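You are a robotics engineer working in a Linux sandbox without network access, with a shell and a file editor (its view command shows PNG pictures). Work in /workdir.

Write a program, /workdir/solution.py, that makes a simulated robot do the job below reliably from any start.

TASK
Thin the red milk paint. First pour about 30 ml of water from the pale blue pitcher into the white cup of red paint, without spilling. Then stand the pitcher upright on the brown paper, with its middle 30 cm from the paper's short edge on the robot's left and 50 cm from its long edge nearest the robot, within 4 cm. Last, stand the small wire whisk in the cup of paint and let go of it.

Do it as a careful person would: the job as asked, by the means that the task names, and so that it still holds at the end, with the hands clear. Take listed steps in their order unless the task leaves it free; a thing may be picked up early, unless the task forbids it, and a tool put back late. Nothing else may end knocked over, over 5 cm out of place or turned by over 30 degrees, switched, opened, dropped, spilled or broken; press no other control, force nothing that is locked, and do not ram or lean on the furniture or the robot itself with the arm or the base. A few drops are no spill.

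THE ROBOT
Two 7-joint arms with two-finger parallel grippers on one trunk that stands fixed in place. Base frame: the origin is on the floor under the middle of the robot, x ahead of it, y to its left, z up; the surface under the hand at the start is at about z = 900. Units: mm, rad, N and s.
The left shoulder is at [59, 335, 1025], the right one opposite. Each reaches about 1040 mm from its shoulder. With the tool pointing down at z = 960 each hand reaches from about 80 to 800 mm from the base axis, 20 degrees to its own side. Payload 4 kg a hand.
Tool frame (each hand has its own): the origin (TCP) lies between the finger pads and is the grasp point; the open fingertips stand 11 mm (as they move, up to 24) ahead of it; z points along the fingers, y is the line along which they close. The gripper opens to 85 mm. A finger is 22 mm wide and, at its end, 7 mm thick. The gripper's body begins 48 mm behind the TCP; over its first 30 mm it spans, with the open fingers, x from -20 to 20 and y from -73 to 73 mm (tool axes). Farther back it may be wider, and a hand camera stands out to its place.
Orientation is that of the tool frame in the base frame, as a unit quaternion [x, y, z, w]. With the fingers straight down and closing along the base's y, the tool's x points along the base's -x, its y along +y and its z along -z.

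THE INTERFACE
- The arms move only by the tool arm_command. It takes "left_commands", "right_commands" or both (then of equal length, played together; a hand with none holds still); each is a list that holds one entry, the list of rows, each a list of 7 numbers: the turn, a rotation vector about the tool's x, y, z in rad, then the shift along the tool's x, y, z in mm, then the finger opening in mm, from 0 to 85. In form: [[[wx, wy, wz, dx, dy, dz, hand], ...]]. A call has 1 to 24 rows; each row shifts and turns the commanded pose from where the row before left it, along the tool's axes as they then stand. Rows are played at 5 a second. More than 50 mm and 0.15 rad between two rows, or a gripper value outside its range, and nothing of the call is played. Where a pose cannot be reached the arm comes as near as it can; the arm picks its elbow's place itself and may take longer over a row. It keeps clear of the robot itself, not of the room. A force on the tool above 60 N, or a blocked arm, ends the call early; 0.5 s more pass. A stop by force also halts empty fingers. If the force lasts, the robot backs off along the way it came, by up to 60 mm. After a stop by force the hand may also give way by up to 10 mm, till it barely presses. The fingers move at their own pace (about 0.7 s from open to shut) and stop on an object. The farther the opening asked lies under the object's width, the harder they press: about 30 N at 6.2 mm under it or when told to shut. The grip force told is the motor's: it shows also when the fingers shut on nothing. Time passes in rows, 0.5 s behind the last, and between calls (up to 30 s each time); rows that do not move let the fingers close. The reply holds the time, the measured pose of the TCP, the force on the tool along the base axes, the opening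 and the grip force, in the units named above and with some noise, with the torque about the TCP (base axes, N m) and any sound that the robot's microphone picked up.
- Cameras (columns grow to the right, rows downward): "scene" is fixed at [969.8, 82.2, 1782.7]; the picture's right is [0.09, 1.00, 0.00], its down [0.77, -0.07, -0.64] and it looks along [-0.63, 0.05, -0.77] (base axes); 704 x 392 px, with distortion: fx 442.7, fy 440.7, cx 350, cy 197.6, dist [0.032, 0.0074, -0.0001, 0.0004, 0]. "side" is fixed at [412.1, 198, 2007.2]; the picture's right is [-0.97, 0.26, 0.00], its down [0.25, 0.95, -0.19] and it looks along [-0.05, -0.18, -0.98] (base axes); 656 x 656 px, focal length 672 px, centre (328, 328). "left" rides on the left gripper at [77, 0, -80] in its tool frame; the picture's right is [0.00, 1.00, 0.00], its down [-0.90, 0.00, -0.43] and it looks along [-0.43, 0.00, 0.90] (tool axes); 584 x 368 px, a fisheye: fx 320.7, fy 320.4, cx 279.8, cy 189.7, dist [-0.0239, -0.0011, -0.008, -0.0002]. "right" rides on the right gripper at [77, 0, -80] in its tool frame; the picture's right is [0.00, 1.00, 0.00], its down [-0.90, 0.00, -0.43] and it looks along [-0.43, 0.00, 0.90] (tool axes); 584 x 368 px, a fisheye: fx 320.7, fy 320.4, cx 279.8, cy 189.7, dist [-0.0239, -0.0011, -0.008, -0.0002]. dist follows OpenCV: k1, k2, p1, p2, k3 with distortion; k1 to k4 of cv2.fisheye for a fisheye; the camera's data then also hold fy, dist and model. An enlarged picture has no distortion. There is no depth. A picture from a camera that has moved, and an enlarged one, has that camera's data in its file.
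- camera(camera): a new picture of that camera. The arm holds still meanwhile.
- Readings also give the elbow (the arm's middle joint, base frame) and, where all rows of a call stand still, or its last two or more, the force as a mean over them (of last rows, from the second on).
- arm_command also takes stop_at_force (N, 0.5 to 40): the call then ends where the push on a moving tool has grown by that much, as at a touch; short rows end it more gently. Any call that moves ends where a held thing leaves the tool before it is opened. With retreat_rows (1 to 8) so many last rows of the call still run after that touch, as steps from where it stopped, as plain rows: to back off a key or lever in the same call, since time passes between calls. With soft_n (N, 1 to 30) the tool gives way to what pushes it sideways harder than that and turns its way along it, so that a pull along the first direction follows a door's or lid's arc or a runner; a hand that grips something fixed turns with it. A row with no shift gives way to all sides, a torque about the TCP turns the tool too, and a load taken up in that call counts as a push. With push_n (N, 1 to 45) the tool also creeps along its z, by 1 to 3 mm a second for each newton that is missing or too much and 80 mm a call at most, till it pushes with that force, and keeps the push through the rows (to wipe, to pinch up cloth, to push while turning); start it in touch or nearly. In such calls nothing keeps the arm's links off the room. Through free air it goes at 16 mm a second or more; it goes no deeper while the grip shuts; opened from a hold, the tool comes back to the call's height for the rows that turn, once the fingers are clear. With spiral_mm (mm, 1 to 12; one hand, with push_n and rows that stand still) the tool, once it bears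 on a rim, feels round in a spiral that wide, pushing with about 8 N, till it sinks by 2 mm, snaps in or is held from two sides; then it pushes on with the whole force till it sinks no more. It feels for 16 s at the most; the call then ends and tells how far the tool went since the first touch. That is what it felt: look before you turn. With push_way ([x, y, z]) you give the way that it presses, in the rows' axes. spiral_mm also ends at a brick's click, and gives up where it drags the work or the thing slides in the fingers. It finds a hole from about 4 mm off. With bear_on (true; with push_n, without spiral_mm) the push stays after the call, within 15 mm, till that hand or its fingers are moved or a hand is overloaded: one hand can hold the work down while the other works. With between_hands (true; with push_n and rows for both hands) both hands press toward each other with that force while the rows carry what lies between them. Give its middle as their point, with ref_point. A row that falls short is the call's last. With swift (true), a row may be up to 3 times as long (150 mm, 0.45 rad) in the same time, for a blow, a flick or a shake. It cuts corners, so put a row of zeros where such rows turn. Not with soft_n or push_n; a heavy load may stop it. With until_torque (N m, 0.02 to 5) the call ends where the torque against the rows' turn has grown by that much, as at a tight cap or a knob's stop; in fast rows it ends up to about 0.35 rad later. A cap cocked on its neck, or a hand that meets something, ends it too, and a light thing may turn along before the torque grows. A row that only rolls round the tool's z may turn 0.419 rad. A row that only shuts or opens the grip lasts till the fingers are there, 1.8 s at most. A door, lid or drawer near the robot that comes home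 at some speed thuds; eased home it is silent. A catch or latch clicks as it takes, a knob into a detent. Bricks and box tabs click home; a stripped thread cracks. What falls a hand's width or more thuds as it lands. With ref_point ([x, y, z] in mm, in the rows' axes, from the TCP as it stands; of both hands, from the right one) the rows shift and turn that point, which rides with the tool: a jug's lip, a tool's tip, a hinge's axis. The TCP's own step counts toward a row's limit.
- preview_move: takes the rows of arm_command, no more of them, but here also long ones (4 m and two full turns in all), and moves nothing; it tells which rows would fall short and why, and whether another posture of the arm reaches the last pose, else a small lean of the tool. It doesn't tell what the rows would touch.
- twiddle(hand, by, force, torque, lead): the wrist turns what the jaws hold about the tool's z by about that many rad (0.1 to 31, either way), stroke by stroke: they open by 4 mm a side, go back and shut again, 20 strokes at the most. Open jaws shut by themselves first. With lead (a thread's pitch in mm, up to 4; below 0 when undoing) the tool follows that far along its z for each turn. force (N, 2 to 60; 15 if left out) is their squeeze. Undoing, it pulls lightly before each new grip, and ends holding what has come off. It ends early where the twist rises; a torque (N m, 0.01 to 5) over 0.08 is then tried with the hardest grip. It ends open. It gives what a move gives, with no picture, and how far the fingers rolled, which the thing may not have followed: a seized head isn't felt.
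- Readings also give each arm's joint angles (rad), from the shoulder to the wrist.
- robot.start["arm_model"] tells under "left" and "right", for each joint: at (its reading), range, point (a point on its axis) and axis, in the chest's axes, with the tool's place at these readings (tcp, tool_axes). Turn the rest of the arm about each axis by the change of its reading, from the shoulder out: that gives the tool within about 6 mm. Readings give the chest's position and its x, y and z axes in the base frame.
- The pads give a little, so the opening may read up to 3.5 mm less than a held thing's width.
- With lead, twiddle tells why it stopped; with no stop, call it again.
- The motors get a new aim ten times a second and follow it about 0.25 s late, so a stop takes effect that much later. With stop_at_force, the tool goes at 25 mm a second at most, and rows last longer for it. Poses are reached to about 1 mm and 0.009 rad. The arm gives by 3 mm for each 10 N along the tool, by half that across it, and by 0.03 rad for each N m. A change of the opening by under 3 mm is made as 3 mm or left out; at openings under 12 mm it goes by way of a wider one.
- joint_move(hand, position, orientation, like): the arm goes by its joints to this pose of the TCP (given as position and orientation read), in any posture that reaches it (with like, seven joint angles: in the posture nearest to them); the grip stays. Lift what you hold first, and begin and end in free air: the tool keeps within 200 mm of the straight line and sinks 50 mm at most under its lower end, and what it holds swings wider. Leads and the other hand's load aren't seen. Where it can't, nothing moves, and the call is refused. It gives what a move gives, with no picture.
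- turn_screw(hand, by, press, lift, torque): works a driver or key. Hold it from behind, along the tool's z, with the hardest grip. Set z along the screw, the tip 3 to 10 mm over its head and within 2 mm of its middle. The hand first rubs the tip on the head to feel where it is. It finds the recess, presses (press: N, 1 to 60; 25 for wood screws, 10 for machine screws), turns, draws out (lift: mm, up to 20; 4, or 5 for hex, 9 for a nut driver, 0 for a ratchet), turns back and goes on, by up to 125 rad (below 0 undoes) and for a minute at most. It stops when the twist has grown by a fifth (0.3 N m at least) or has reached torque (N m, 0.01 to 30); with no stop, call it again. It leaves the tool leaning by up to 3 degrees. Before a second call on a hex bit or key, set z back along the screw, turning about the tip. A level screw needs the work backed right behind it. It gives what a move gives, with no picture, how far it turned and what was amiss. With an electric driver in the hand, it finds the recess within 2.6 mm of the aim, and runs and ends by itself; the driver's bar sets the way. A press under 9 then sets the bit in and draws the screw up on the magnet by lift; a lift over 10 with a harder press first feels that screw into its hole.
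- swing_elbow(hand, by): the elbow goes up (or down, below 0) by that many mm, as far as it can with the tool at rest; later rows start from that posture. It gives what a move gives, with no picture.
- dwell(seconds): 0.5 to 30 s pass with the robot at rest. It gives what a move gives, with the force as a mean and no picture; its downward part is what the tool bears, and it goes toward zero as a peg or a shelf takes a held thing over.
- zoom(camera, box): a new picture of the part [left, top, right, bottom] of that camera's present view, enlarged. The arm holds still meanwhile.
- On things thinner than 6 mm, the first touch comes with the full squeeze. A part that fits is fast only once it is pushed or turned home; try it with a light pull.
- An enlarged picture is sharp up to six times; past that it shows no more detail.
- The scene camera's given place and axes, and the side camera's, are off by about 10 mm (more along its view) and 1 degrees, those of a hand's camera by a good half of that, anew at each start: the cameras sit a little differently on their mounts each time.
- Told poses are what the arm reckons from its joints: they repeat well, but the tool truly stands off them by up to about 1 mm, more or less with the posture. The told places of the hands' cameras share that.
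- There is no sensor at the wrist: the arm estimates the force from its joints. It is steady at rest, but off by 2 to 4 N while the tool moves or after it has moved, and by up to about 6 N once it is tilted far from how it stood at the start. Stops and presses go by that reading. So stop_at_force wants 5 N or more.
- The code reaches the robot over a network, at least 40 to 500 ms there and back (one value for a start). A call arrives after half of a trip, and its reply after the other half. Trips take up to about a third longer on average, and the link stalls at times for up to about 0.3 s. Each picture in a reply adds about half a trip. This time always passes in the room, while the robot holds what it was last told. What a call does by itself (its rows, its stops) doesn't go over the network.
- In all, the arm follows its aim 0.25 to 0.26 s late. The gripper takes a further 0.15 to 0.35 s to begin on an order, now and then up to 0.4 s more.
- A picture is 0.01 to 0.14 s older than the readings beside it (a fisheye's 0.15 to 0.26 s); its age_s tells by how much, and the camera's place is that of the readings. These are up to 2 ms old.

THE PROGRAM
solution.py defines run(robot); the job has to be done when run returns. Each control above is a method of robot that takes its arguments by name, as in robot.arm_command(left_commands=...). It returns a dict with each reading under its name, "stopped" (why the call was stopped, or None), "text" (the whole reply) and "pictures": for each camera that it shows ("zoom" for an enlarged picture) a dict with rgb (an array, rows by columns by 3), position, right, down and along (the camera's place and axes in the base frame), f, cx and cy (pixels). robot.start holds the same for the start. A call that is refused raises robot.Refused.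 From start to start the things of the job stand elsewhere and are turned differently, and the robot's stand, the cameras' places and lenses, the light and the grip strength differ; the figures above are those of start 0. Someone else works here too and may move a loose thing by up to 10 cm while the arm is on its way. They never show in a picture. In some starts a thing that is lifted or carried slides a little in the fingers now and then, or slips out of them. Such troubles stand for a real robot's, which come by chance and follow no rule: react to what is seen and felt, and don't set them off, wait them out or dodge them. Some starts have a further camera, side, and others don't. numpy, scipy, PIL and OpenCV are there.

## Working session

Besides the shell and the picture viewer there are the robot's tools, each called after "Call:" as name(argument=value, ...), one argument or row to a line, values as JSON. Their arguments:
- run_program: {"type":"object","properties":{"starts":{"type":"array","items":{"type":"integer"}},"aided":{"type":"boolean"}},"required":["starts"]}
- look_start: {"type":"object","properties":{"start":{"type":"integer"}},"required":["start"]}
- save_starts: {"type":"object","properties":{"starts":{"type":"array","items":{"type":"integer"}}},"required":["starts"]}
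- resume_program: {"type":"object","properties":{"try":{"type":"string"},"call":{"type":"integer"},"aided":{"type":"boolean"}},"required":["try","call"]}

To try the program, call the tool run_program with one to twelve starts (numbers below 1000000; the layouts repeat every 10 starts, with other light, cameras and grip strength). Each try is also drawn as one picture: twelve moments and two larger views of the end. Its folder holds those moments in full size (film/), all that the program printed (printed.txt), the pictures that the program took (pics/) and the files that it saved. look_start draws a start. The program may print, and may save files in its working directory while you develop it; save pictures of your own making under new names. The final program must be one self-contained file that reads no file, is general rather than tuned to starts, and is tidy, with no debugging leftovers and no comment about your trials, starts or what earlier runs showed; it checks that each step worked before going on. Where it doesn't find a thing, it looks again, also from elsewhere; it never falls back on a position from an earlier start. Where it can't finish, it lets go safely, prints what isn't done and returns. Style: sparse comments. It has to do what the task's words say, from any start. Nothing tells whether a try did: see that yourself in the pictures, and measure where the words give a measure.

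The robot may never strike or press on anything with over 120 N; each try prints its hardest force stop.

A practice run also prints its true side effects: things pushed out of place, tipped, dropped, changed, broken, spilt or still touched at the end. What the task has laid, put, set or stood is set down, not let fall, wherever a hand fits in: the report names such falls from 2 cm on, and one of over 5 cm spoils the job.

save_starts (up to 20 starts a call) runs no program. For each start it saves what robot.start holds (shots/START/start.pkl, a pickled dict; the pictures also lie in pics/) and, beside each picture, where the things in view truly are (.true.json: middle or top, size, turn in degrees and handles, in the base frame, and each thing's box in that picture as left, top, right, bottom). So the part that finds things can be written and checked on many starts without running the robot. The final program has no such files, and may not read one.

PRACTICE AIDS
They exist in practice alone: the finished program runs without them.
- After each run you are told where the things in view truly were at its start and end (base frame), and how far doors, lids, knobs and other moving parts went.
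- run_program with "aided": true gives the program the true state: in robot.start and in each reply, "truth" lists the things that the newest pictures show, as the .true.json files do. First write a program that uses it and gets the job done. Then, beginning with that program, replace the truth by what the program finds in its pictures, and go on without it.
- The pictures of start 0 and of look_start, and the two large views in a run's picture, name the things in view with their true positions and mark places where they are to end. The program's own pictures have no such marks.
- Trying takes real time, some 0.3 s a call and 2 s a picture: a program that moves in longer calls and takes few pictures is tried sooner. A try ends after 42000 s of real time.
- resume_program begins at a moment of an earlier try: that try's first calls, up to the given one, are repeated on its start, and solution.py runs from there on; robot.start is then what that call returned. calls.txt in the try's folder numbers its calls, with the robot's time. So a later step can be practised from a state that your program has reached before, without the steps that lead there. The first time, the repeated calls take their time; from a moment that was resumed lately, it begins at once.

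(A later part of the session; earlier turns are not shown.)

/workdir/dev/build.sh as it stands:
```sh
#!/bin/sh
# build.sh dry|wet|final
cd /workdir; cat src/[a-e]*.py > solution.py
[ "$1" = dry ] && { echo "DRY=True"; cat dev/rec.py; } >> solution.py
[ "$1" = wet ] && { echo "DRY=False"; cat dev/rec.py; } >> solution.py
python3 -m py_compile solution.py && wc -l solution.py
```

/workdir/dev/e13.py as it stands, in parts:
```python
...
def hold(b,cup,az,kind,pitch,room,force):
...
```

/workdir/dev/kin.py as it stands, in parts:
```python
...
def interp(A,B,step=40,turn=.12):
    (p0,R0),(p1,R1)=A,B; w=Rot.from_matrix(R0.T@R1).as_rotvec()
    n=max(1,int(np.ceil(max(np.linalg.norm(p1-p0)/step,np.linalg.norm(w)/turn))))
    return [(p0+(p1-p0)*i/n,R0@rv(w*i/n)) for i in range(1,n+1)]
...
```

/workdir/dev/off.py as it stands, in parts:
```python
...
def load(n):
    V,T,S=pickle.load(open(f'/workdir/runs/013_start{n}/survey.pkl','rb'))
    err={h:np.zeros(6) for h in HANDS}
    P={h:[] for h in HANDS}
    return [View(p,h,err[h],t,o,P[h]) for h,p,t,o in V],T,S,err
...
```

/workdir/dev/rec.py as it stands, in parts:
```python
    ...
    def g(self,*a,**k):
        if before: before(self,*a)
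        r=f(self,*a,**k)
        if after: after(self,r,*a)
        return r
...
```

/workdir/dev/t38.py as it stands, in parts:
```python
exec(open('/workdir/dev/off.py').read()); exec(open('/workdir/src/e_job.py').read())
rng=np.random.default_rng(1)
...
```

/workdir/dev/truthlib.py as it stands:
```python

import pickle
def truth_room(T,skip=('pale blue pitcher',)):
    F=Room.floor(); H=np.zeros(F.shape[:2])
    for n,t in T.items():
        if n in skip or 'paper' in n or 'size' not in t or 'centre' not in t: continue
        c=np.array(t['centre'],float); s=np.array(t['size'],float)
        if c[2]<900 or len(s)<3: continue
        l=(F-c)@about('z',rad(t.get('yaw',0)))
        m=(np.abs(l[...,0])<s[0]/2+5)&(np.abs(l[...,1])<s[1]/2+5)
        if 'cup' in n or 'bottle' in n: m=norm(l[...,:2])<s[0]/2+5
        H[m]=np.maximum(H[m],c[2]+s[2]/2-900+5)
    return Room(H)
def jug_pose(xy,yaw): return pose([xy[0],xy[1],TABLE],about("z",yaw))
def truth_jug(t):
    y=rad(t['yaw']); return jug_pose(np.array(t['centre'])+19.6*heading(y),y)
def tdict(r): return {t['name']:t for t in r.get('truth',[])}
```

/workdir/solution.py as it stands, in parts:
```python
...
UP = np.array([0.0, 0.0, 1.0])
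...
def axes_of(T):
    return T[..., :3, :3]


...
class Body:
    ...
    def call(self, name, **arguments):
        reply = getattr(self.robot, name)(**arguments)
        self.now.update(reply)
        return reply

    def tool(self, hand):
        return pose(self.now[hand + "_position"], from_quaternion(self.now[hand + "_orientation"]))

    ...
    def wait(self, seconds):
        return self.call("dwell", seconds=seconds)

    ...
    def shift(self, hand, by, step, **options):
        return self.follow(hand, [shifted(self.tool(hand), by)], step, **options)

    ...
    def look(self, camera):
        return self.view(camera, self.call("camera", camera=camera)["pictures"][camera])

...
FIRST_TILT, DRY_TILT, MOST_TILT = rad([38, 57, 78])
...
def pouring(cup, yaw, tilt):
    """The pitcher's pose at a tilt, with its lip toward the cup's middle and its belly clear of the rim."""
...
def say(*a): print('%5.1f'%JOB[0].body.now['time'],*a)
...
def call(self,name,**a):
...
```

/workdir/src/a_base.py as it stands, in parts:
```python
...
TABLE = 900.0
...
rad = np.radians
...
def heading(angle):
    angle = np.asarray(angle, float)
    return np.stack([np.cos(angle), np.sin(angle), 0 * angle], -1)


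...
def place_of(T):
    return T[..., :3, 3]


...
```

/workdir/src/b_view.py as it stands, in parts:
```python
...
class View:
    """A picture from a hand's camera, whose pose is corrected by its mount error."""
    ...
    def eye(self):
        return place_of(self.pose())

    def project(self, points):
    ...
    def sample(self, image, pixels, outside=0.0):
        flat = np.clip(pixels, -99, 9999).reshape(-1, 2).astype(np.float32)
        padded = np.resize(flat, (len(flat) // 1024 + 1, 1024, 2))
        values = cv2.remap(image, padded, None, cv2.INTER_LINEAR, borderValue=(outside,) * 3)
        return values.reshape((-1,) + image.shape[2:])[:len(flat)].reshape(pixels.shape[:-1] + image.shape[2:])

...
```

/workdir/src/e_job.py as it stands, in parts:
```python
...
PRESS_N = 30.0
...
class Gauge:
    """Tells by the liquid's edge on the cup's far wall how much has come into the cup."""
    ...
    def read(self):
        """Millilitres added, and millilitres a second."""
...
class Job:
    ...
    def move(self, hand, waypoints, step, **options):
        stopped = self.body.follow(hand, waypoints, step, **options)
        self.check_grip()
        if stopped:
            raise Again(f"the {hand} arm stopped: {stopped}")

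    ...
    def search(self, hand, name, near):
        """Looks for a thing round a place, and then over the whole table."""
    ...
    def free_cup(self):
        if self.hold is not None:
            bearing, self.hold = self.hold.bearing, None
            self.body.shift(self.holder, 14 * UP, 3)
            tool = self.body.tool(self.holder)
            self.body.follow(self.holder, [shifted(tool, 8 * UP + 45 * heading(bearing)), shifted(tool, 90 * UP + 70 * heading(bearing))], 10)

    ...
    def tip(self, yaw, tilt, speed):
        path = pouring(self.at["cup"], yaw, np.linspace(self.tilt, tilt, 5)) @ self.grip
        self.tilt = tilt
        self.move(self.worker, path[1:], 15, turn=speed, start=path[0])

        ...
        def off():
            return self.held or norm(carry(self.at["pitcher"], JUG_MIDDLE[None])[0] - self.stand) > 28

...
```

View /workdir/dev/m.png

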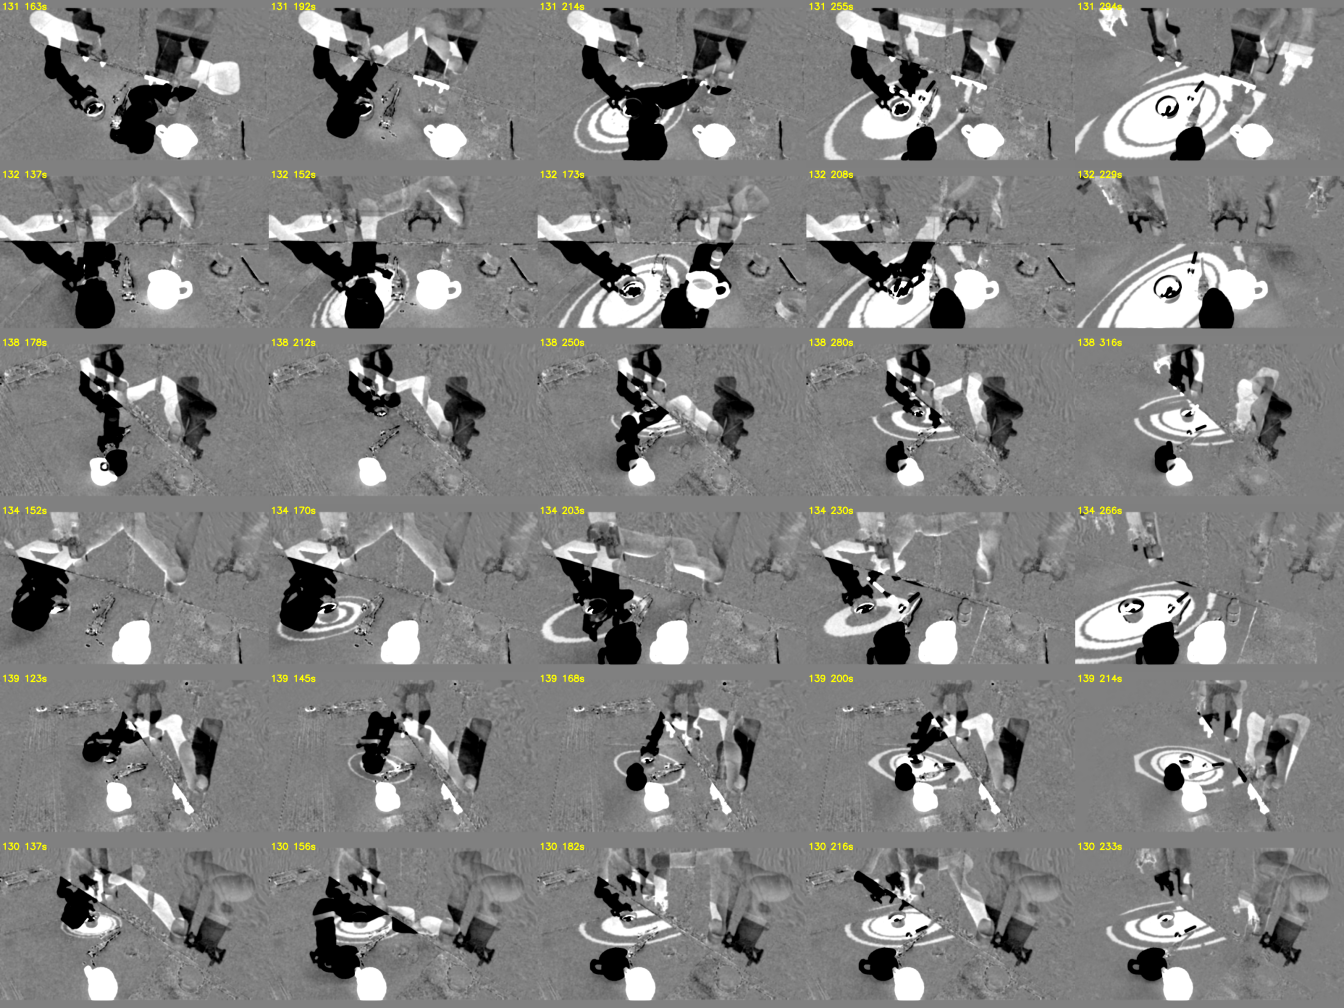

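```bash
cd /workdir; for d in runs/033_*; do echo "${d#*start}: $(cat $d/out.txt | tr -s ' ' | cut -c1-150 | grep -v pressed | tr '\n' '|' | cut -c1-520)"; done; cat dev/x0.py dev/mkvar.py; sed -n '/def stand_whisk/,/def clear_off/p;/def free_cup/,/# ---/p' runs/034_start120/solution.py | tail -32
```

```text
102: {'touches': 10, 'dip': 0, 'film': True}|STOP arm_command stopped in row 1 (left hand): the held thing left the tool; the commanded pose i| 37.9 [51/14.5] whisk 0 25 9.9| 47.1 [17/9.2] ready Fz20 z=986.6 cup 521,-185/108|133.8 [246/86.7] touches -0.9~0.1 -1.6~0.1 -2.4~0.1 -2.3~0.2 -2.9~0.2 -3.4~0.2 -3.7~0.3 -3.9~0.2 -4.1~0.3 -4.8~0.3|end real 5.7 min /workdir/runs/033_start102|
112: {'release': 14}|STOP arm_command stopped in row 11 (left hand): the force on the tool changed by as much as was a| 43.0 [62/16.3] whisk 0 25 10.0| 52.7 [19/9.7] ready Fz19 z=986.9 cup 520,-184/107|118.9 [166/66.2] touches -0.9~0.3 -1.6~0.3 -2.4~0.3 -2.4~0.4 -2.8~0.4 -3.4~0.3 -4.0~0.4|122.7 [53/3.8] dip [ 0.8 1. -1.7] [548.0, -184.0, 962.0]|124.2 [20/1.5] open -8.9~0.7 [544.0, -183.0, 960.0]|127.3 [20/3.1] away -9.7~0.2 [544.0, -183.0, 960.0]|131.4 [22/4.1] waited -9.4~0.1|135.6 [21/4.2] waited -10.0~0.1|139.7 [18/4
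12: {'gentle': False}|STOP arm_command stopped in row 1 (left hand): the held thing left the tool; the commanded pose i| 41.8 [55/14.7] whisk 0 25 10.0| 50.9 [16/9.1] ready Fz20 z=986.4 cup 521,-184/108|109.7 [183/58.8] touches -0.5~0.1 -4.2~0.2 -1.7~0.1 -2.1~0.3 -5.9~0.4 -3.3~0.2 -4.2~0.2|112.8 [40/3.1] dip [ 0.4 -0.2 0.4] [547.0, -186.0, 969.0]|114.1 [15/1.3] open -8.7~0.8 [544.0, -187.0, 960.0]|117.5 [18/3.4] away -9.2~0.2 [544.0, -187.0, 960.0]|121.2 [16/3.7] waited -9.5~0.1|124.8 [20/3.6] waited -9.8~0.1|128.4 [13
2: {'letgo': False}| 41.8 [55/15.4] whisk 0 25 10.0| 51.0 [16/9.2] ready Fz20 z=986.3 cup 521,-185/108|111.0 [167/60.0] touches -1.4~0.2 -1.4~0.2 -1.9~0.2 -3.0~0.2 -3.4~0.2 -4.0~0.3 -4.3~0.3|114.1 [52/3.1] dip [-0.3 1.5 2.2] [547.0, -187.0, 963.0]|116.6 [7/2.5] held -8.9~0.9|119.3 [5/2.7] held -9.3~0.7|122.0 [5/2.7] held -9.4~0.8|124.6 [5/2.6] held -9.1~1.0|end real 5.7 min /workdir/runs/033_start2|
22: {}| 37.6 [51/14.5] whisk 0 25 9.9| 47.0 [17/9.4] ready Fz18 z=987.1 cup 521,-184/108|106.5 [259/59.5] touches -3.8~0.2 -5.4~0.3 -5.7~0.2 -7.2~0.3 -8.2~0.2 -8.4~0.3 -5.6~0.4|109.6 [58/3.1] dip [ 0.4 -2.4 4.7] [548.0, -189.0, 964.0]|111.4 [19/1.8] open -10.8~0.7 [546.0, -188.0, 961.0]|114.2 [15/2.8] away -11.8~0.2 [546.0, -188.0, 961.0]|117.9 [11/3.7] waited -11.8~0.3|121.6 [9/3.7] waited -11.8~0.3|125.2 [14/3.6] waited -11.9~0.4|end real 8.0 min /workdir/runs/033_start22|
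32: {'film': True}| 39.9 [48/15.2] whisk 0 25 9.9| 49.3 [17/9.4] ready Fz20 z=986.4 cup 521,-184/108|114.7 [176/65.4] touches -0.3~0.3 -1.6~0.4 -2.8~0.2 -3.0~0.4 -3.8~0.2 -4.4~0.1 -4.9~0.3|118.2 [53/3.5] dip [-1. -2.2 1.8] [548.0, -185.0, 962.0]|119.6 [19/1.4] open -10.3~0.4 [545.0, -185.0, 960.0]|122.4 [19/2.8] away -10.4~0.3 [545.0, -185.0, 960.0]|126.3 [21/3.9] waited -11.3~0.5|130.2 [20/3.9] waited -11.3~0.2|134.1 [21/3.9] waited -11.2~0.3|end real 7.1 min /workdir/runs/033_start32|
42: {'release': 1}|STOP arm_command stopped in row 1 (left hand): the held thing left the tool; the commanded pose i| 36.9 [55/14.2] whisk 0 25 10.1| 46.0 [16/9.1] ready Fz20 z=986.5 cup 521,-184/108|106.3 [318/60.3] touches -0.6~0.3 -5.0~0.4 -5.3~0.5 -5.6~0.4 -3.3~0.8 -3.7~0.5 -7.5~0.4|109.5 [44/3.2] dip [ 2.8 -2.4 2.4] [547.0, -190.0, 964.0]|111.1 [15/1.6] open -8.9~1.0 [546.0, -190.0, 961.0]|113.9 [14/2.8] away -10.0~0.2 [546.0, -190.0, 961.0]|117.6 [13/3.7] waited -9.6~0.2|121.3 [10/3.7] waited -9.7~0.2|125.0 [13/3
52: {'release': 14}| 42.7 [64/17.5] whisk 0 25 9.9| 52.8 [21/10.1] ready Fz19 z=986.2 cup 521,-185/108|125.4 [223/72.6] touches -3.6~0.1 -5.2~0.2 -5.2~0.2 -6.0~0.2 -3.8~0.2 -4.1~0.2 -4.8~0.2|129.8 [55/4.4] dip [ 1.5 -0.2 -1.1] [548.0, -185.0, 962.0]|131.9 [21/2.1] open -9.6~1.1 [545.0, -185.0, 960.0]|135.7 [21/3.8] away -11.0~0.4 [545.0, -185.0, 960.0]|140.3 [19/4.6] waited -10.4~0.4|144.9 [21/4.6] waited -10.1~0.3|149.6 [24/4.7] waited -9.7~0.4|151.7 [25/2.1] lifted Fz-2 z=992.3 cup 521,-185/106|157.6 [164/5.9] end Fz
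62: {'release': 1, 'soon': True}| 41.5 [58/17.0] whisk 0 50 9.9| 50.8 [18/9.3] ready Fz20 z=986.6 cup 521,-184/108|114.5 [169/63.7] touches -0.7~0.3 -1.6~0.3 -2.2~0.3 -2.7~0.4 -3.1~0.3 -3.8~0.4 -4.8~0.5|118.1 [55/3.6] dip [ 1.6 -0.7 0.3] [547.0, -185.0, 962.0]|119.6 [19/1.5] open -9.3~1.1 [545.0, -187.0, 960.0]|123.5 [33/3.9] lifted Fz-0 z=991.9 cup 521,-184/108|132.0 [8/8.5] end Fz-0 z=991.8 cup 521,-184/108|end real 6.4 min /workdir/runs/033_start62|
72: {'release': 14, 'soon': True}|STOP arm_command stopped in row 11 (left hand): the force on the tool changed by as much as was a| 38.5 [52/15.0] whisk 0 25 9.9| 47.7 [17/9.2] ready Fz20 z=988.7 cup 522,-184/108|109.6 [303/61.9] touches -4.7~0.2 -6.0~0.2 -6.0~0.5 -4.3~0.5 -5.4~0.3 -8.3~0.3 -9.2~0.3|112.8 [56/3.2] dip [ 3.1 -2.6 5.6] [547.0, -186.0, 963.0]|114.7 [16/1.9] open -7.7~3.2 [546.0, -185.0, 960.0]|115.8 [14/1.1] lifted Fz-2 z=994.0 cup 521,-184/108|124.0 [83/8.2] end Fz-1 z=994.2 cup 521,-184/106|end real 9.
82: {'dip': 16, 'release': 5}| 42.5 [54/15.8] whisk 0 25 9.9| 52.2 [24/9.7] ready Fz18 z=986.3 cup 522,-184/108|117.3 [191/65.1] touches -0.9~0.4 -1.9~0.2 -1.8~0.3 -3.0~0.2 -3.2~0.1 -7.5~0.2 -7.8~0.4|119.6 [40/2.3] dip [-1.6 -1.2 1.3] [546.0, -186.0, 962.0]|121.2 [19/1.6] open -9.7~0.7 [545.0, -185.0, 960.0]|124.3 [22/3.1] away -10.6~0.3 [545.0, -185.0, 960.0]|128.4 [24/4.1] waited -10.7~0.3|132.5 [22/4.1] waited -10.7~0.2|136.7 [22/4.2] waited -10.9~0.1|138.4 [8/1.7] lifted Fz-2 z=992.7 cup 521,-184/108|144.1 [5/5.7] 
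92: {'dip': 2, 'release': 5}| 40.8 [58/15.1] whisk 0 25 10.1| 50.2 [19/9.4] ready Fz20 z=986.3 cup 521,-185/108|115.2 [188/65.0] touches -1.1~0.4 -1.2~0.1 -4.7~0.4 -2.6~0.3 -3.8~0.3 -4.4~0.5 -5.0~0.3|124.1 [36/8.9] dip [-1.4 2.5 -2.1] [547.0, -185.0, 962.0]|125.6 [19/1.5] open -10.8~0.4 [545.0, -186.0, 960.0]|128.6 [18/3.0] away -10.7~0.3 [545.0, -186.0, 960.0]|132.6 [17/4.0] waited -10.6~0.3|136.6 [15/4.0] waited -10.6~0.3|140.6 [15/4.0] waited -11.2~0.3|142.1 [5/1.5] lifted Fz-1 z=992.6 cup 521,-185/108|147.8 [6/5.7]

import pickle,sys,time,traceback,base64,zlib,os
np.set_printoptions(linewidth=200,suppress=True,precision=2)
D=lambda a:np.round(np.degrees(wrap(np.array(a)))).astype(int)
TRUTH={}; LOG=[]; JOB=[]; LAST=[0,0]
_call=Body.call
def call(self,name,**a):
    r=_call(self,name,**a)
    for t in r.get('truth',[]) or []: TRUTH[t['name']]=t
    if r.get('stopped'): print('STOP',name,str(r['stopped'])[:80])
    if TRUTH['paint cup']['tilt']>5: raise SystemExit
    return r
Body.call=call
def say(*a):
    t=JOB[0].body.now['time']; r=time.time(); print('%5.1f [%.0f/%.1f]'%(t,r-LAST[1],t-LAST[0]),*a); LAST[:]=t,r
Job.confirm=lambda s,h,n:None
def profile(view,cup,facing,lo,hi):
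    h=np.arange(lo,hi,.05); d=heading(facing[:,None]+rad(np.linspace(-4,4,15)))
    p=place_of(cup)+d[:,:,None]*(43+.11*h)[:,None]+h[:,None]*UP
    rgb=view.sample(view.rgb,view.project(p)).mean(1)+4; return h,np.log(rgb[...,1]/rgb[...,0])
class Fine:
    def __init__(s,j):
        s.j=j; s.g=Gauge(j.body,j.holder,j.at['cup'],j.hold.bearing); s.z0=None; s.read()
    def read(s):
        g=s.g; v=s.j.body.zoom(g.hand,g.box); LOG.append((s.j.body.now['time'],'gauge',cv2.imencode('.png',v.rgb.astype(np.uint8))[1])); z=[]
        for f,b in zip(g.facing,g.base):
            h,p=profile(v,g.cup,np.array([f]),b-4,b+4); d=ndimage.gaussian_filter1d(p[0],8,order=1,mode='nearest'); w=np.maximum(d-.5*d.max(),0); z.append(w@h/w.sum())
        z=np.array(z)
        if s.z0 is None: s.z0=z
        d=(z-s.z0)*6.9; return '%.1f~%.1f'%(np.median(d),np.median(np.abs(d-np.median(d))))
def stain(j,tag):
    p=j.body.call('camera',camera='scene')['pictures']['scene']; LOG.append((j.body.now['time'],tag,cv2.imencode('.png',np.ascontiguousarray(p['rgb']))[1]))
def setup(robot):
    for t in robot.start['truth']: TRUTH[t['name']]=t
    j=Job(robot); JOB.append(j); LAST[1]=time.time()
    if 'side' in robot.start['pictures']: j.body.call('camera',camera='side')
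    j.fixed=Room(np.frombuffer(zlib.decompress(base64.b64decode(HMAP)),np.uint8).reshape(92,150)*1.0)
    j.at={k:np.array(v) for k,v in AT.items()}; j.at['cup']=pose(np.r_[TRUTH['paint cup']['centre'][:2],TABLE]); w=TRUTH['mini whisk']
    j.at['whisk']=pose(np.r_[w['centre'][:2],908.2]-36.5*heading(rad(w['yaw'])),about('z',rad(w['yaw']))@about('y',-rad(4.5)))
    j.at['pitcher']=jug_true(); j.stand=np.array(STAND)
    return j
def jug_true():
    t=TRUTH['pale blue pitcher']; y=rad(t['yaw']); return pose(np.r_[t['centre'][:2],TABLE]+19.6*heading(y),about('z',y))
def one_hold(j,bearing,pitch):
    arm=j.body.arms[j.holder]; b=rad(np.array([bearing],float)); p=rad(np.array([pitch],float)); work=pressing(j.at['cup'],b,p)
    w=approaches(arm,j.body.joints(j.holder),work,shifted(work,70*UP+50*heading(b)),p,j.room(None,'cup'),85); w.update(bearing=b[w.index],pitch=p[w.index]); return w.best(20)
def run(robot):
    T0=time.time(); out=sys.stdout; sys.stdout=open('out.txt','w',buffering=1)
    try:
        V=dict(DEFAULT); V.update(VARIANTS[tuple(robot.start['pictures']['scene']['position'])]); print(VARIANTS[tuple(robot.start['pictures']['scene']['position'])]); experiment(setup(robot),V)
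    except BaseException: traceback.print_exc(file=sys.stdout)
    finally:
        print('end real %.1f min'%((time.time()-T0)/60),os.getcwd()); sys.stdout=out; pickle.dump(LOG,open('log.pkl','wb'))
import pickle,sys
V=eval(sys.argv[1])
print('VARIANTS='+repr({tuple(map(float,pickle.load(open(f'shots/{n}/start.pkl','rb'))['pictures']['scene']['position'])):v for n,v in V.items()}))
            self.body.follow(self.holder, [shifted(tool, 8 * UP + 45 * heading(bearing)), shifted(tool, 90 * UP + 70 * heading(bearing))], 10)

    # ------------------------------------------------------------ taking and carrying
    def stand_whisk(self):
        body, hand, arm = self.body, self.worker, self.body.arms[self.worker]
        if "whisk" not in self.at:
            self.search(hand, "whisk", place_of(self.at["cup"]))

        def plan(ways, whisk):
            ways = dips(arm, ways, whisk, self.at["cup"], self.room(hand, "whisk"))
            return ways(handle_clears(ways.handle, self.hold.bearing))

        if self.held is None and (self.hold is None or plan(self.grasps_of("whisk"), self.at["whisk"]).top < -1):
            self.free_cup()
            self.rest(hand)
            self.hold_cup(self.rated_for_whisk(holds(body.arms[self.holder], body.joints(self.holder), self.at["cup"], self.room(None, "cup"))))
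        way = self.planned("whisk", plan)
        self.move(hand, way.path[:-2] @ self.grip, 22)
        self.keep_pressing()
        self.move(hand, way.path[-2:] @ self.grip, 9, turn=0.03)
        self.held = None
        del self.at["whisk"]
        body.set_fingers(hand, 25)
        body.follow(hand, [body.tool(hand) @ pose([0, 0, -40])], 12)
        self.free_cup()
        self.withdraw(hand, 30)
        _, share = fit_shape([body.look(hand)], "red", WHISK_HANDLE, way.path[-1], [8, 12, 8, 0, 0.15, 0.15])
        if share < 0.3:
            self.search(hand, "whisk", place_of(self.at["cup"]))
            raise Again("the whisk did not stay in the cup")

    def clear_off(self):
```

```bash
cd /workdir; cat > dev/t43.py <<'E'
exec(open('/workdir/dev/off.py').read())
import json,re
def amounts(run):
    d='/workdir/runs/'+run; J=json.load(open(d+'/pics/000_scene.json')); fs=sorted(glob.glob(d+'/film/*.png'))
    F=[cv2.GaussianBlur(cv2.imread(f)[...,::-1].astype(np.float32),(0,0),1.) for f in fs]
    v=View({**J,'rgb':F[0]},'scene',np.zeros(6),np.eye(4),0,[])
    L=pickle.load(open(d+'/log.pkl','rb')); cup=place_of(L[-1]['at']['cup'])[:2]
    r=np.arange(0,600,4.)+2; P=np.r_[cup,TABLE]+r[:,None,None]*heading(rad(np.arange(0,360,2.))); px=v.project(P)
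    ok=(px>2).all(-1)&(px<v.size-2).all(-1)&(P[...,0]>185)&(P[...,0]<875)&(P[...,1]<300)
    A=np.log(v.sample(F[0],px)+5); ref=np.median(A[ok&(r[:,None]<300)],0); ok&=(np.abs((A-ref)[...,0]-(A-ref)[...,2])<.1)&(np.abs(A-ref)[...,1]<.4)
    out=[]; txt=open(d+'/out.txt').read(); g=[float(l.split()[0]) for l in txt.splitlines() if ' gauge ' in l]; w=[float(l.split()[0]) for l in txt.splitlines() if 'way whisk' in l]
    if not g or not w: return
    for f,im in list(zip(fs,F))[1:]:
        t=int(re.search(r'_(\d+)s',f.split('/')[-1]).group(1))
        if t<g[-1]: continue
        dd=np.log(v.sample(im,px)+5)-A; m=ok&(np.abs(dd[...,1]-np.median(dd[...,1][ok]))<.3); e=dd[...,0]-dd[...,1]
        prof=np.array([np.median(e[i][m[i]]) if m[i].sum()>8 else np.nan for i in range(len(r))]); good=~np.isnan(prof)&(r>70); prof=np.interp(r,r[good],prof[good]); prof-=np.median(prof[r>480])
        prof[np.abs(prof)<.006]=0; out.append('%s%.1f'%('W' if t>w[-1]+6 else '',(prof*2*np.pi*r*4)[r<480].sum()/3000))
    print(run[-3:],*out)
for run in sorted(sum([glob.glob('/workdir/runs/'+g+'*') for g in sys.argv[1].split(',')],[])): amounts(run.split('/')[-1])
E
python3 dev/t43.py 034,035
```

```text
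120 -0.3 0.0 W2.3 W2.6
121 7.2 0.4 W-0.2 W1.1
122 3.4 8.6 W11.9
123 0.3 0.4 W2.4
124 1.5 -0.1 0.1 0.0 W3.2
125 -0.4 0.0 W1.3 W1.3
126 -0.2 -0.1 W2.8
127 0.3 0.7 0.9 W1.6
128 -1.6 0.0 W1.5
129 0.1 0.0 W1.2 W1.9
130 1.0 1.5 W2.1 W2.1
131 -0.8 1.5 W3.9
132 0.8 3.0 W2.7 W4.2
134 -0.1 0.8 W2.7
135 0.1 1.0 W1.1 W1.8
136 1.0 -1.7 W-0.1
137 0.0 0.0 0.4 W1.6
138 1.0 0.6 W2.8
139 0.2 0.1 W0.3 W1.0
```

```bash
cd /workdir; cat > dev/t44.py <<'E'
import glob,sys,re,numpy as np
for d in sorted(sum([glob.glob('/workdir/runs/'+g+'*') for g in sys.argv[1].split(',')],[])):
    G=[l.split() for l in open(d+'/out.txt') if ' gauge ' in l]
    if not G: continue
    C=[l.split() for l in open(d+'/calls.txt') if len(l.split())==4]; Z=[float(c[1]) for c in C if c[3]=='zoom'][1:]
    o=[]; last=None
    for g,t in zip(G,Z):
        r=float(g[-1])
        if last: o.append('%.1f:%s/%s[%d]'%(t-Z[0],g[3],g[5],(r-last[0])/max(t-last[1],.1)))
        last=r,t
    print(d[-3:],' '.join(o[-int(sys.argv[2]):]))
E
python3 dev/t44.py 035 18;  python3 dev/t44.py 034 12
```

```text
130 1.0:58.4/0.0[47] 1.9:60.1/0.4[45] 3.0:61.2/0.0[42] 3.9:62.9/0.4[47] 4.7:64.4/-0.7[82] 5.8:65.8/-3.0[56] 6.7:67.3/-2.5[42] 7.6:68.9/2.5[38] 8.8:70.7/24.1[34] 12.3:57.6/39.4[24]
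131 1.0:58.6/0.0[48] 2.1:60.0/-0.4[31] 3.2:61.3/-0.7[30] 4.5:62.9/-0.7[30] 5.5:64.4/0.0[35] 6.7:65.8/-1.1[32] 7.8:67.4/-3.0[56] 8.9:69.0/1.1[64] 10.0:70.6/-1.4[73] 11.2:71.8/41.2[70] 15.0:59.3/47.9[39]
132 0.9:58.4/0.0[39] 1.8:59.8/0.4[44] 2.7:61.4/0.4[42] 3.6:63.1/0.0[43] 4.5:64.5/0.0[44] 5.4:65.9/0.0[43] 6.3:67.3/0.0[48] 7.2:68.6/-3.0[94] 8.1:70.6/12.4[72] 8.2:70.6/-3.0[110] 9.2:71.8/21.7[63] 12.7:59.1/35.5[37]
134 1.7:58.5/0.7[42] 3.4:60.1/0.7[34] 5.1:61.3/0.7[42] 6.8:62.8/-0.4[58] 8.6:64.3/0.0[28] 10.3:65.9/0.0[32] 12.0:67.3/-3.0[33] 13.8:68.9/3.2[33] 15.5:70.4/11.7[30] 16.1:70.4/17.0[30] 16.7:70.4/19.5[28] 17.3:70.4/23.4[29] 22.1:57.7/33.0[21]
135 1.0:58.7/0.7[46] 2.0:60.3/0.0[46] 3.1:61.6/0.0[60] 4.1:62.9/0.4[55] 5.1:64.6/0.4[56] 6.9:66.0/-1.8[35] 7.9:67.7/-2.5[36] 8.8:69.4/1.8[41] 10.6:70.6/22.7[32] 14.4:58.1/29.8[28]
136 2.8:61.6/1.1[43] 3.7:62.9/1.1[45] 4.6:64.7/3.2[47] 5.7:65.9/2.5[45] 6.6:67.8/2.8[33] 7.5:68.9/1.8[33] 8.5:70.8/1.4[30] 9.4:71.9/8.5[33] 9.6:71.9/6.4[30] 9.7:71.9/10.3[60] 9.9:71.9/1.8[29] 10.8:73.5/13.5[31] 10.9:73.5/0.0[49] 11.9:75.2/18.8[27] 12.0:75.2/20.6[60] 12.2:75.2/15.3[30] 12.3:75.2/26.6[60] 15.9:62.5/22.7[25]
137 1.5:58.5/0.7[30] 2.9:60.3/0.4[32] 4.3:61.6/0.4[31] 5.8:63.0/0.7[28] 7.1:64.5/0.7[32] 8.6:66.0/0.4[30] 10.0:67.4/0.4[33] 11.6:69.2/-2.1[32] 13.0:70.6/5.0[32] 13.5:70.6/10.3[38] 13.9:70.6/11.7[39] 14.3:70.6/13.1[37] 14.8:70.6/15.3[30] 15.2:70.6/17.4[34] 15.6:70.6/18.5[34] 16.0:70.6/20.2[37] 16.5:70.6/21.7[28] 20.8:57.8/27.7[21]
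138 1.5:58.3/0.4[24] 3.0:60.2/0.4[35] 4.6:61.7/-3.0[38] 6.3:63.1/-3.0[66] 7.9:64.4/-3.0[69] 9.4:66.0/7.8[72] 9.9:66.0/25.9[80] 14.4:53.2/38.0[36]
139 1.1:58.9/0.4[51] 2.2:59.9/0.4[75] 3.2:61.7/1.1[67] 4.1:63.4/1.4[72] 5.2:65.0/6.4[53] 5.3:65.0/7.1[89] 5.5:65.0/-0.4[45] 6.4:66.5/8.5[37] 6.5:66.5/11.4[70] 6.7:66.5/8.5[35] 6.8:66.5/11.0[69] 6.9:66.5/2.5[70] 8.0:67.9/19.2[37] 8.2:67.9/24.8[30] 11.8:55.3/23.1[29]
120 1.1:60.5/0.0[32] 2.4:62.6/-0.7[58] 3.5:64.6/-0.7[43] 4.6:66.7/-1.4[51] 5.7:68.6/-4.8[53] 7.6:68.6/-2.1[69] 8.7:71.0/3.5[66] 10.7:71.0/20.0[61] 11.6:71.5/25.5[67] 13.7:71.6/38.6[58]
121 1.7:60.1/0.7[38] 3.5:62.2/-6.9[55] 6.1:62.1/-2.8[94] 7.8:64.3/0.7[72] 10.4:64.4/13.1[61] 12.0:65.0/24.2[54] 14.6:65.0/29.7[51]
122 2.1:60.1/0.7[39] 4.1:62.3/0.7[34] 6.3:64.5/6.2[75] 9.2:64.4/0.0[128] 11.3:66.4/23.5[109] 14.3:66.7/27.6[79] 16.2:67.6/31.1[91] 19.0:67.6/56.6[61]
123 2.1:60.3/0.0[60] 4.0:62.3/0.0[42] 6.3:64.3/2.1[73] 8.4:66.8/4.8[53] 11.4:66.6/19.3[43] 13.1:67.3/26.9[36] 15.9:67.3/36.6[37]
124 1.2:60.0/0.7[47] 2.5:62.1/-0.7[57] 3.7:64.2/0.7[57] 5.0:66.5/0.7[53] 6.3:68.5/1.4[57] 7.6:70.7/-2.1[69] 9.0:73.0/2.8[65] 11.0:72.9/18.6[69] 12.1:73.4/24.8[59] 14.2:73.4/32.4[53]
125 1.6:60.1/-1.4[38] 3.2:62.2/-0.7[55] 4.7:64.6/-2.1[65] 6.3:66.5/9.0[68] 8.7:66.5/20.7[63] 10.1:67.1/26.2[62] 12.4:67.1/38.6[62]
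126 1.8:60.3/2.8[47] 4.4:60.4/2.1[24] 6.3:62.6/2.1[22] 8.1:64.5/2.1[47] 10.0:66.4/-1.4[53] 11.8:68.4/8.3[68] 14.4:68.4/18.6[60] 16.0:69.2/24.2[64] 18.7:69.2/35.2[53]
127 1.0:59.9/0.0[68] 2.1:61.9/0.7[82] 3.2:64.0/5.5[113] 5.0:64.0/-6.2[113] 6.1:66.2/17.9[98] 7.9:66.2/37.3[86]
128 1.4:60.1/0.0[56] 2.8:62.3/0.0[62] 4.2:64.4/0.0[64] 5.6:66.3/2.1[62] 7.0:68.7/15.2[57] 9.2:68.7/38.0[46]
129 1.2:59.7/0.0[35] 2.5:62.3/0.0[32] 3.8:64.0/0.7[33] 5.1:66.0/0.7[38] 6.3:68.3/-9.0[59] 8.4:68.3/1.4[58] 9.8:70.4/-2.1[62] 11.1:72.7/9.7[66] 13.2:72.7/29.7[64]
```

```bash
cd /workdir; cp -r src old/src5; python3 - <<'E'
import re
p='src/e_job.py'; s=open(p).read()
s=s.replace("self.body.shift(self.holder, 14 * UP, 3)","self.body.shift(self.holder, (8 + 0.6 * PRESS_N) * UP, 3)")
open(p,'w').write(s)
E
cat > dev/x3.py <<'E'

FORCES=[12,19,30]
def set_force(j,F):
    b=j.body; h=j.holder
    b.call('arm_command',**{h+'_commands':[[[0,0,0,0,0,0,b.asked[h]]]*8]},push_n=float(F+j.unloaded),push_way=(-UP@axes_of(b.tool(h))).tolist(),bear_on=True)
def scene(j,tag):
    p=j.body.call('camera',camera='scene')['pictures']['scene']; cv2.imwrite('scene_%s.png'%tag,np.ascontiguousarray(p['rgb'])[...,::-1])
def meter(self,yaw):
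    b=self.body; self.tilt=FIRST_TILT; brink=DRY_TILT
    self.move(self.worker,[pouring(self.at['cup'],yaw,self.tilt)@self.grip],5,turn=.02); scene(self,'0')
    for k in range(6):
        F=FORCES[(OFFSET[0]+k)%3]
        if k: set_force(self,F)
        say('SAMPLE',k,F)
        try: g=Gauge(b,self.holder,self.at['cup'],self.hold.bearing)
        except Again: b.wait(4); g=Gauge(b,self.holder,self.at['cup'],self.hold.bearing)
        self.tip(yaw,brink,.03); R=[]; last=b.now['time']-1.2
        while True:
            R.append(g.read()[0]); m=np.median(R[-2:]); dt=b.now['time']-last; last=b.now['time']
            if m>(16 if k==0 else 6) or self.tilt>rad(84): break
            if m<3: self.tip(yaw,self.tilt+rad(min(.75*dt,1.2)),.03)
            else: b.wait(.5) if len(R)%3 else self.tip(yaw,self.tilt+rad(.3),.03)
        brink=self.tilt-rad(1); self.tip(yaw,brink-rad(9),.06); g.read(); b.wait(3); say('SETTLED',k,F,'%.1f'%g.read()[0]); scene(self,str(k+1))
    self.tip(yaw,FIRST_TILT,.04); self.poured=30
Job.meter=meter
Job.stand_jug=lambda s:None
Job.stand_whisk=lambda s:None
def clear_off(s): s.free_cup(); s.body.wait(2); s.body.look(s.holder); say('cup',TRUTH['paint cup'])
Job.clear_off=clear_off
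OFFSET=[0]; _run2=run
def run(robot):
    global PRESS_N
    import os
    OFFSET[0]=int(os.getcwd().split('start')[-1])//10; PRESS_N=FORCES[OFFSET[0]%3]; _run2(robot)
E
dev/build.sh wet; cat dev/x3.py >> solution.py; python3 -m py_compile solution.py
```

```text
1660 solution.py
```

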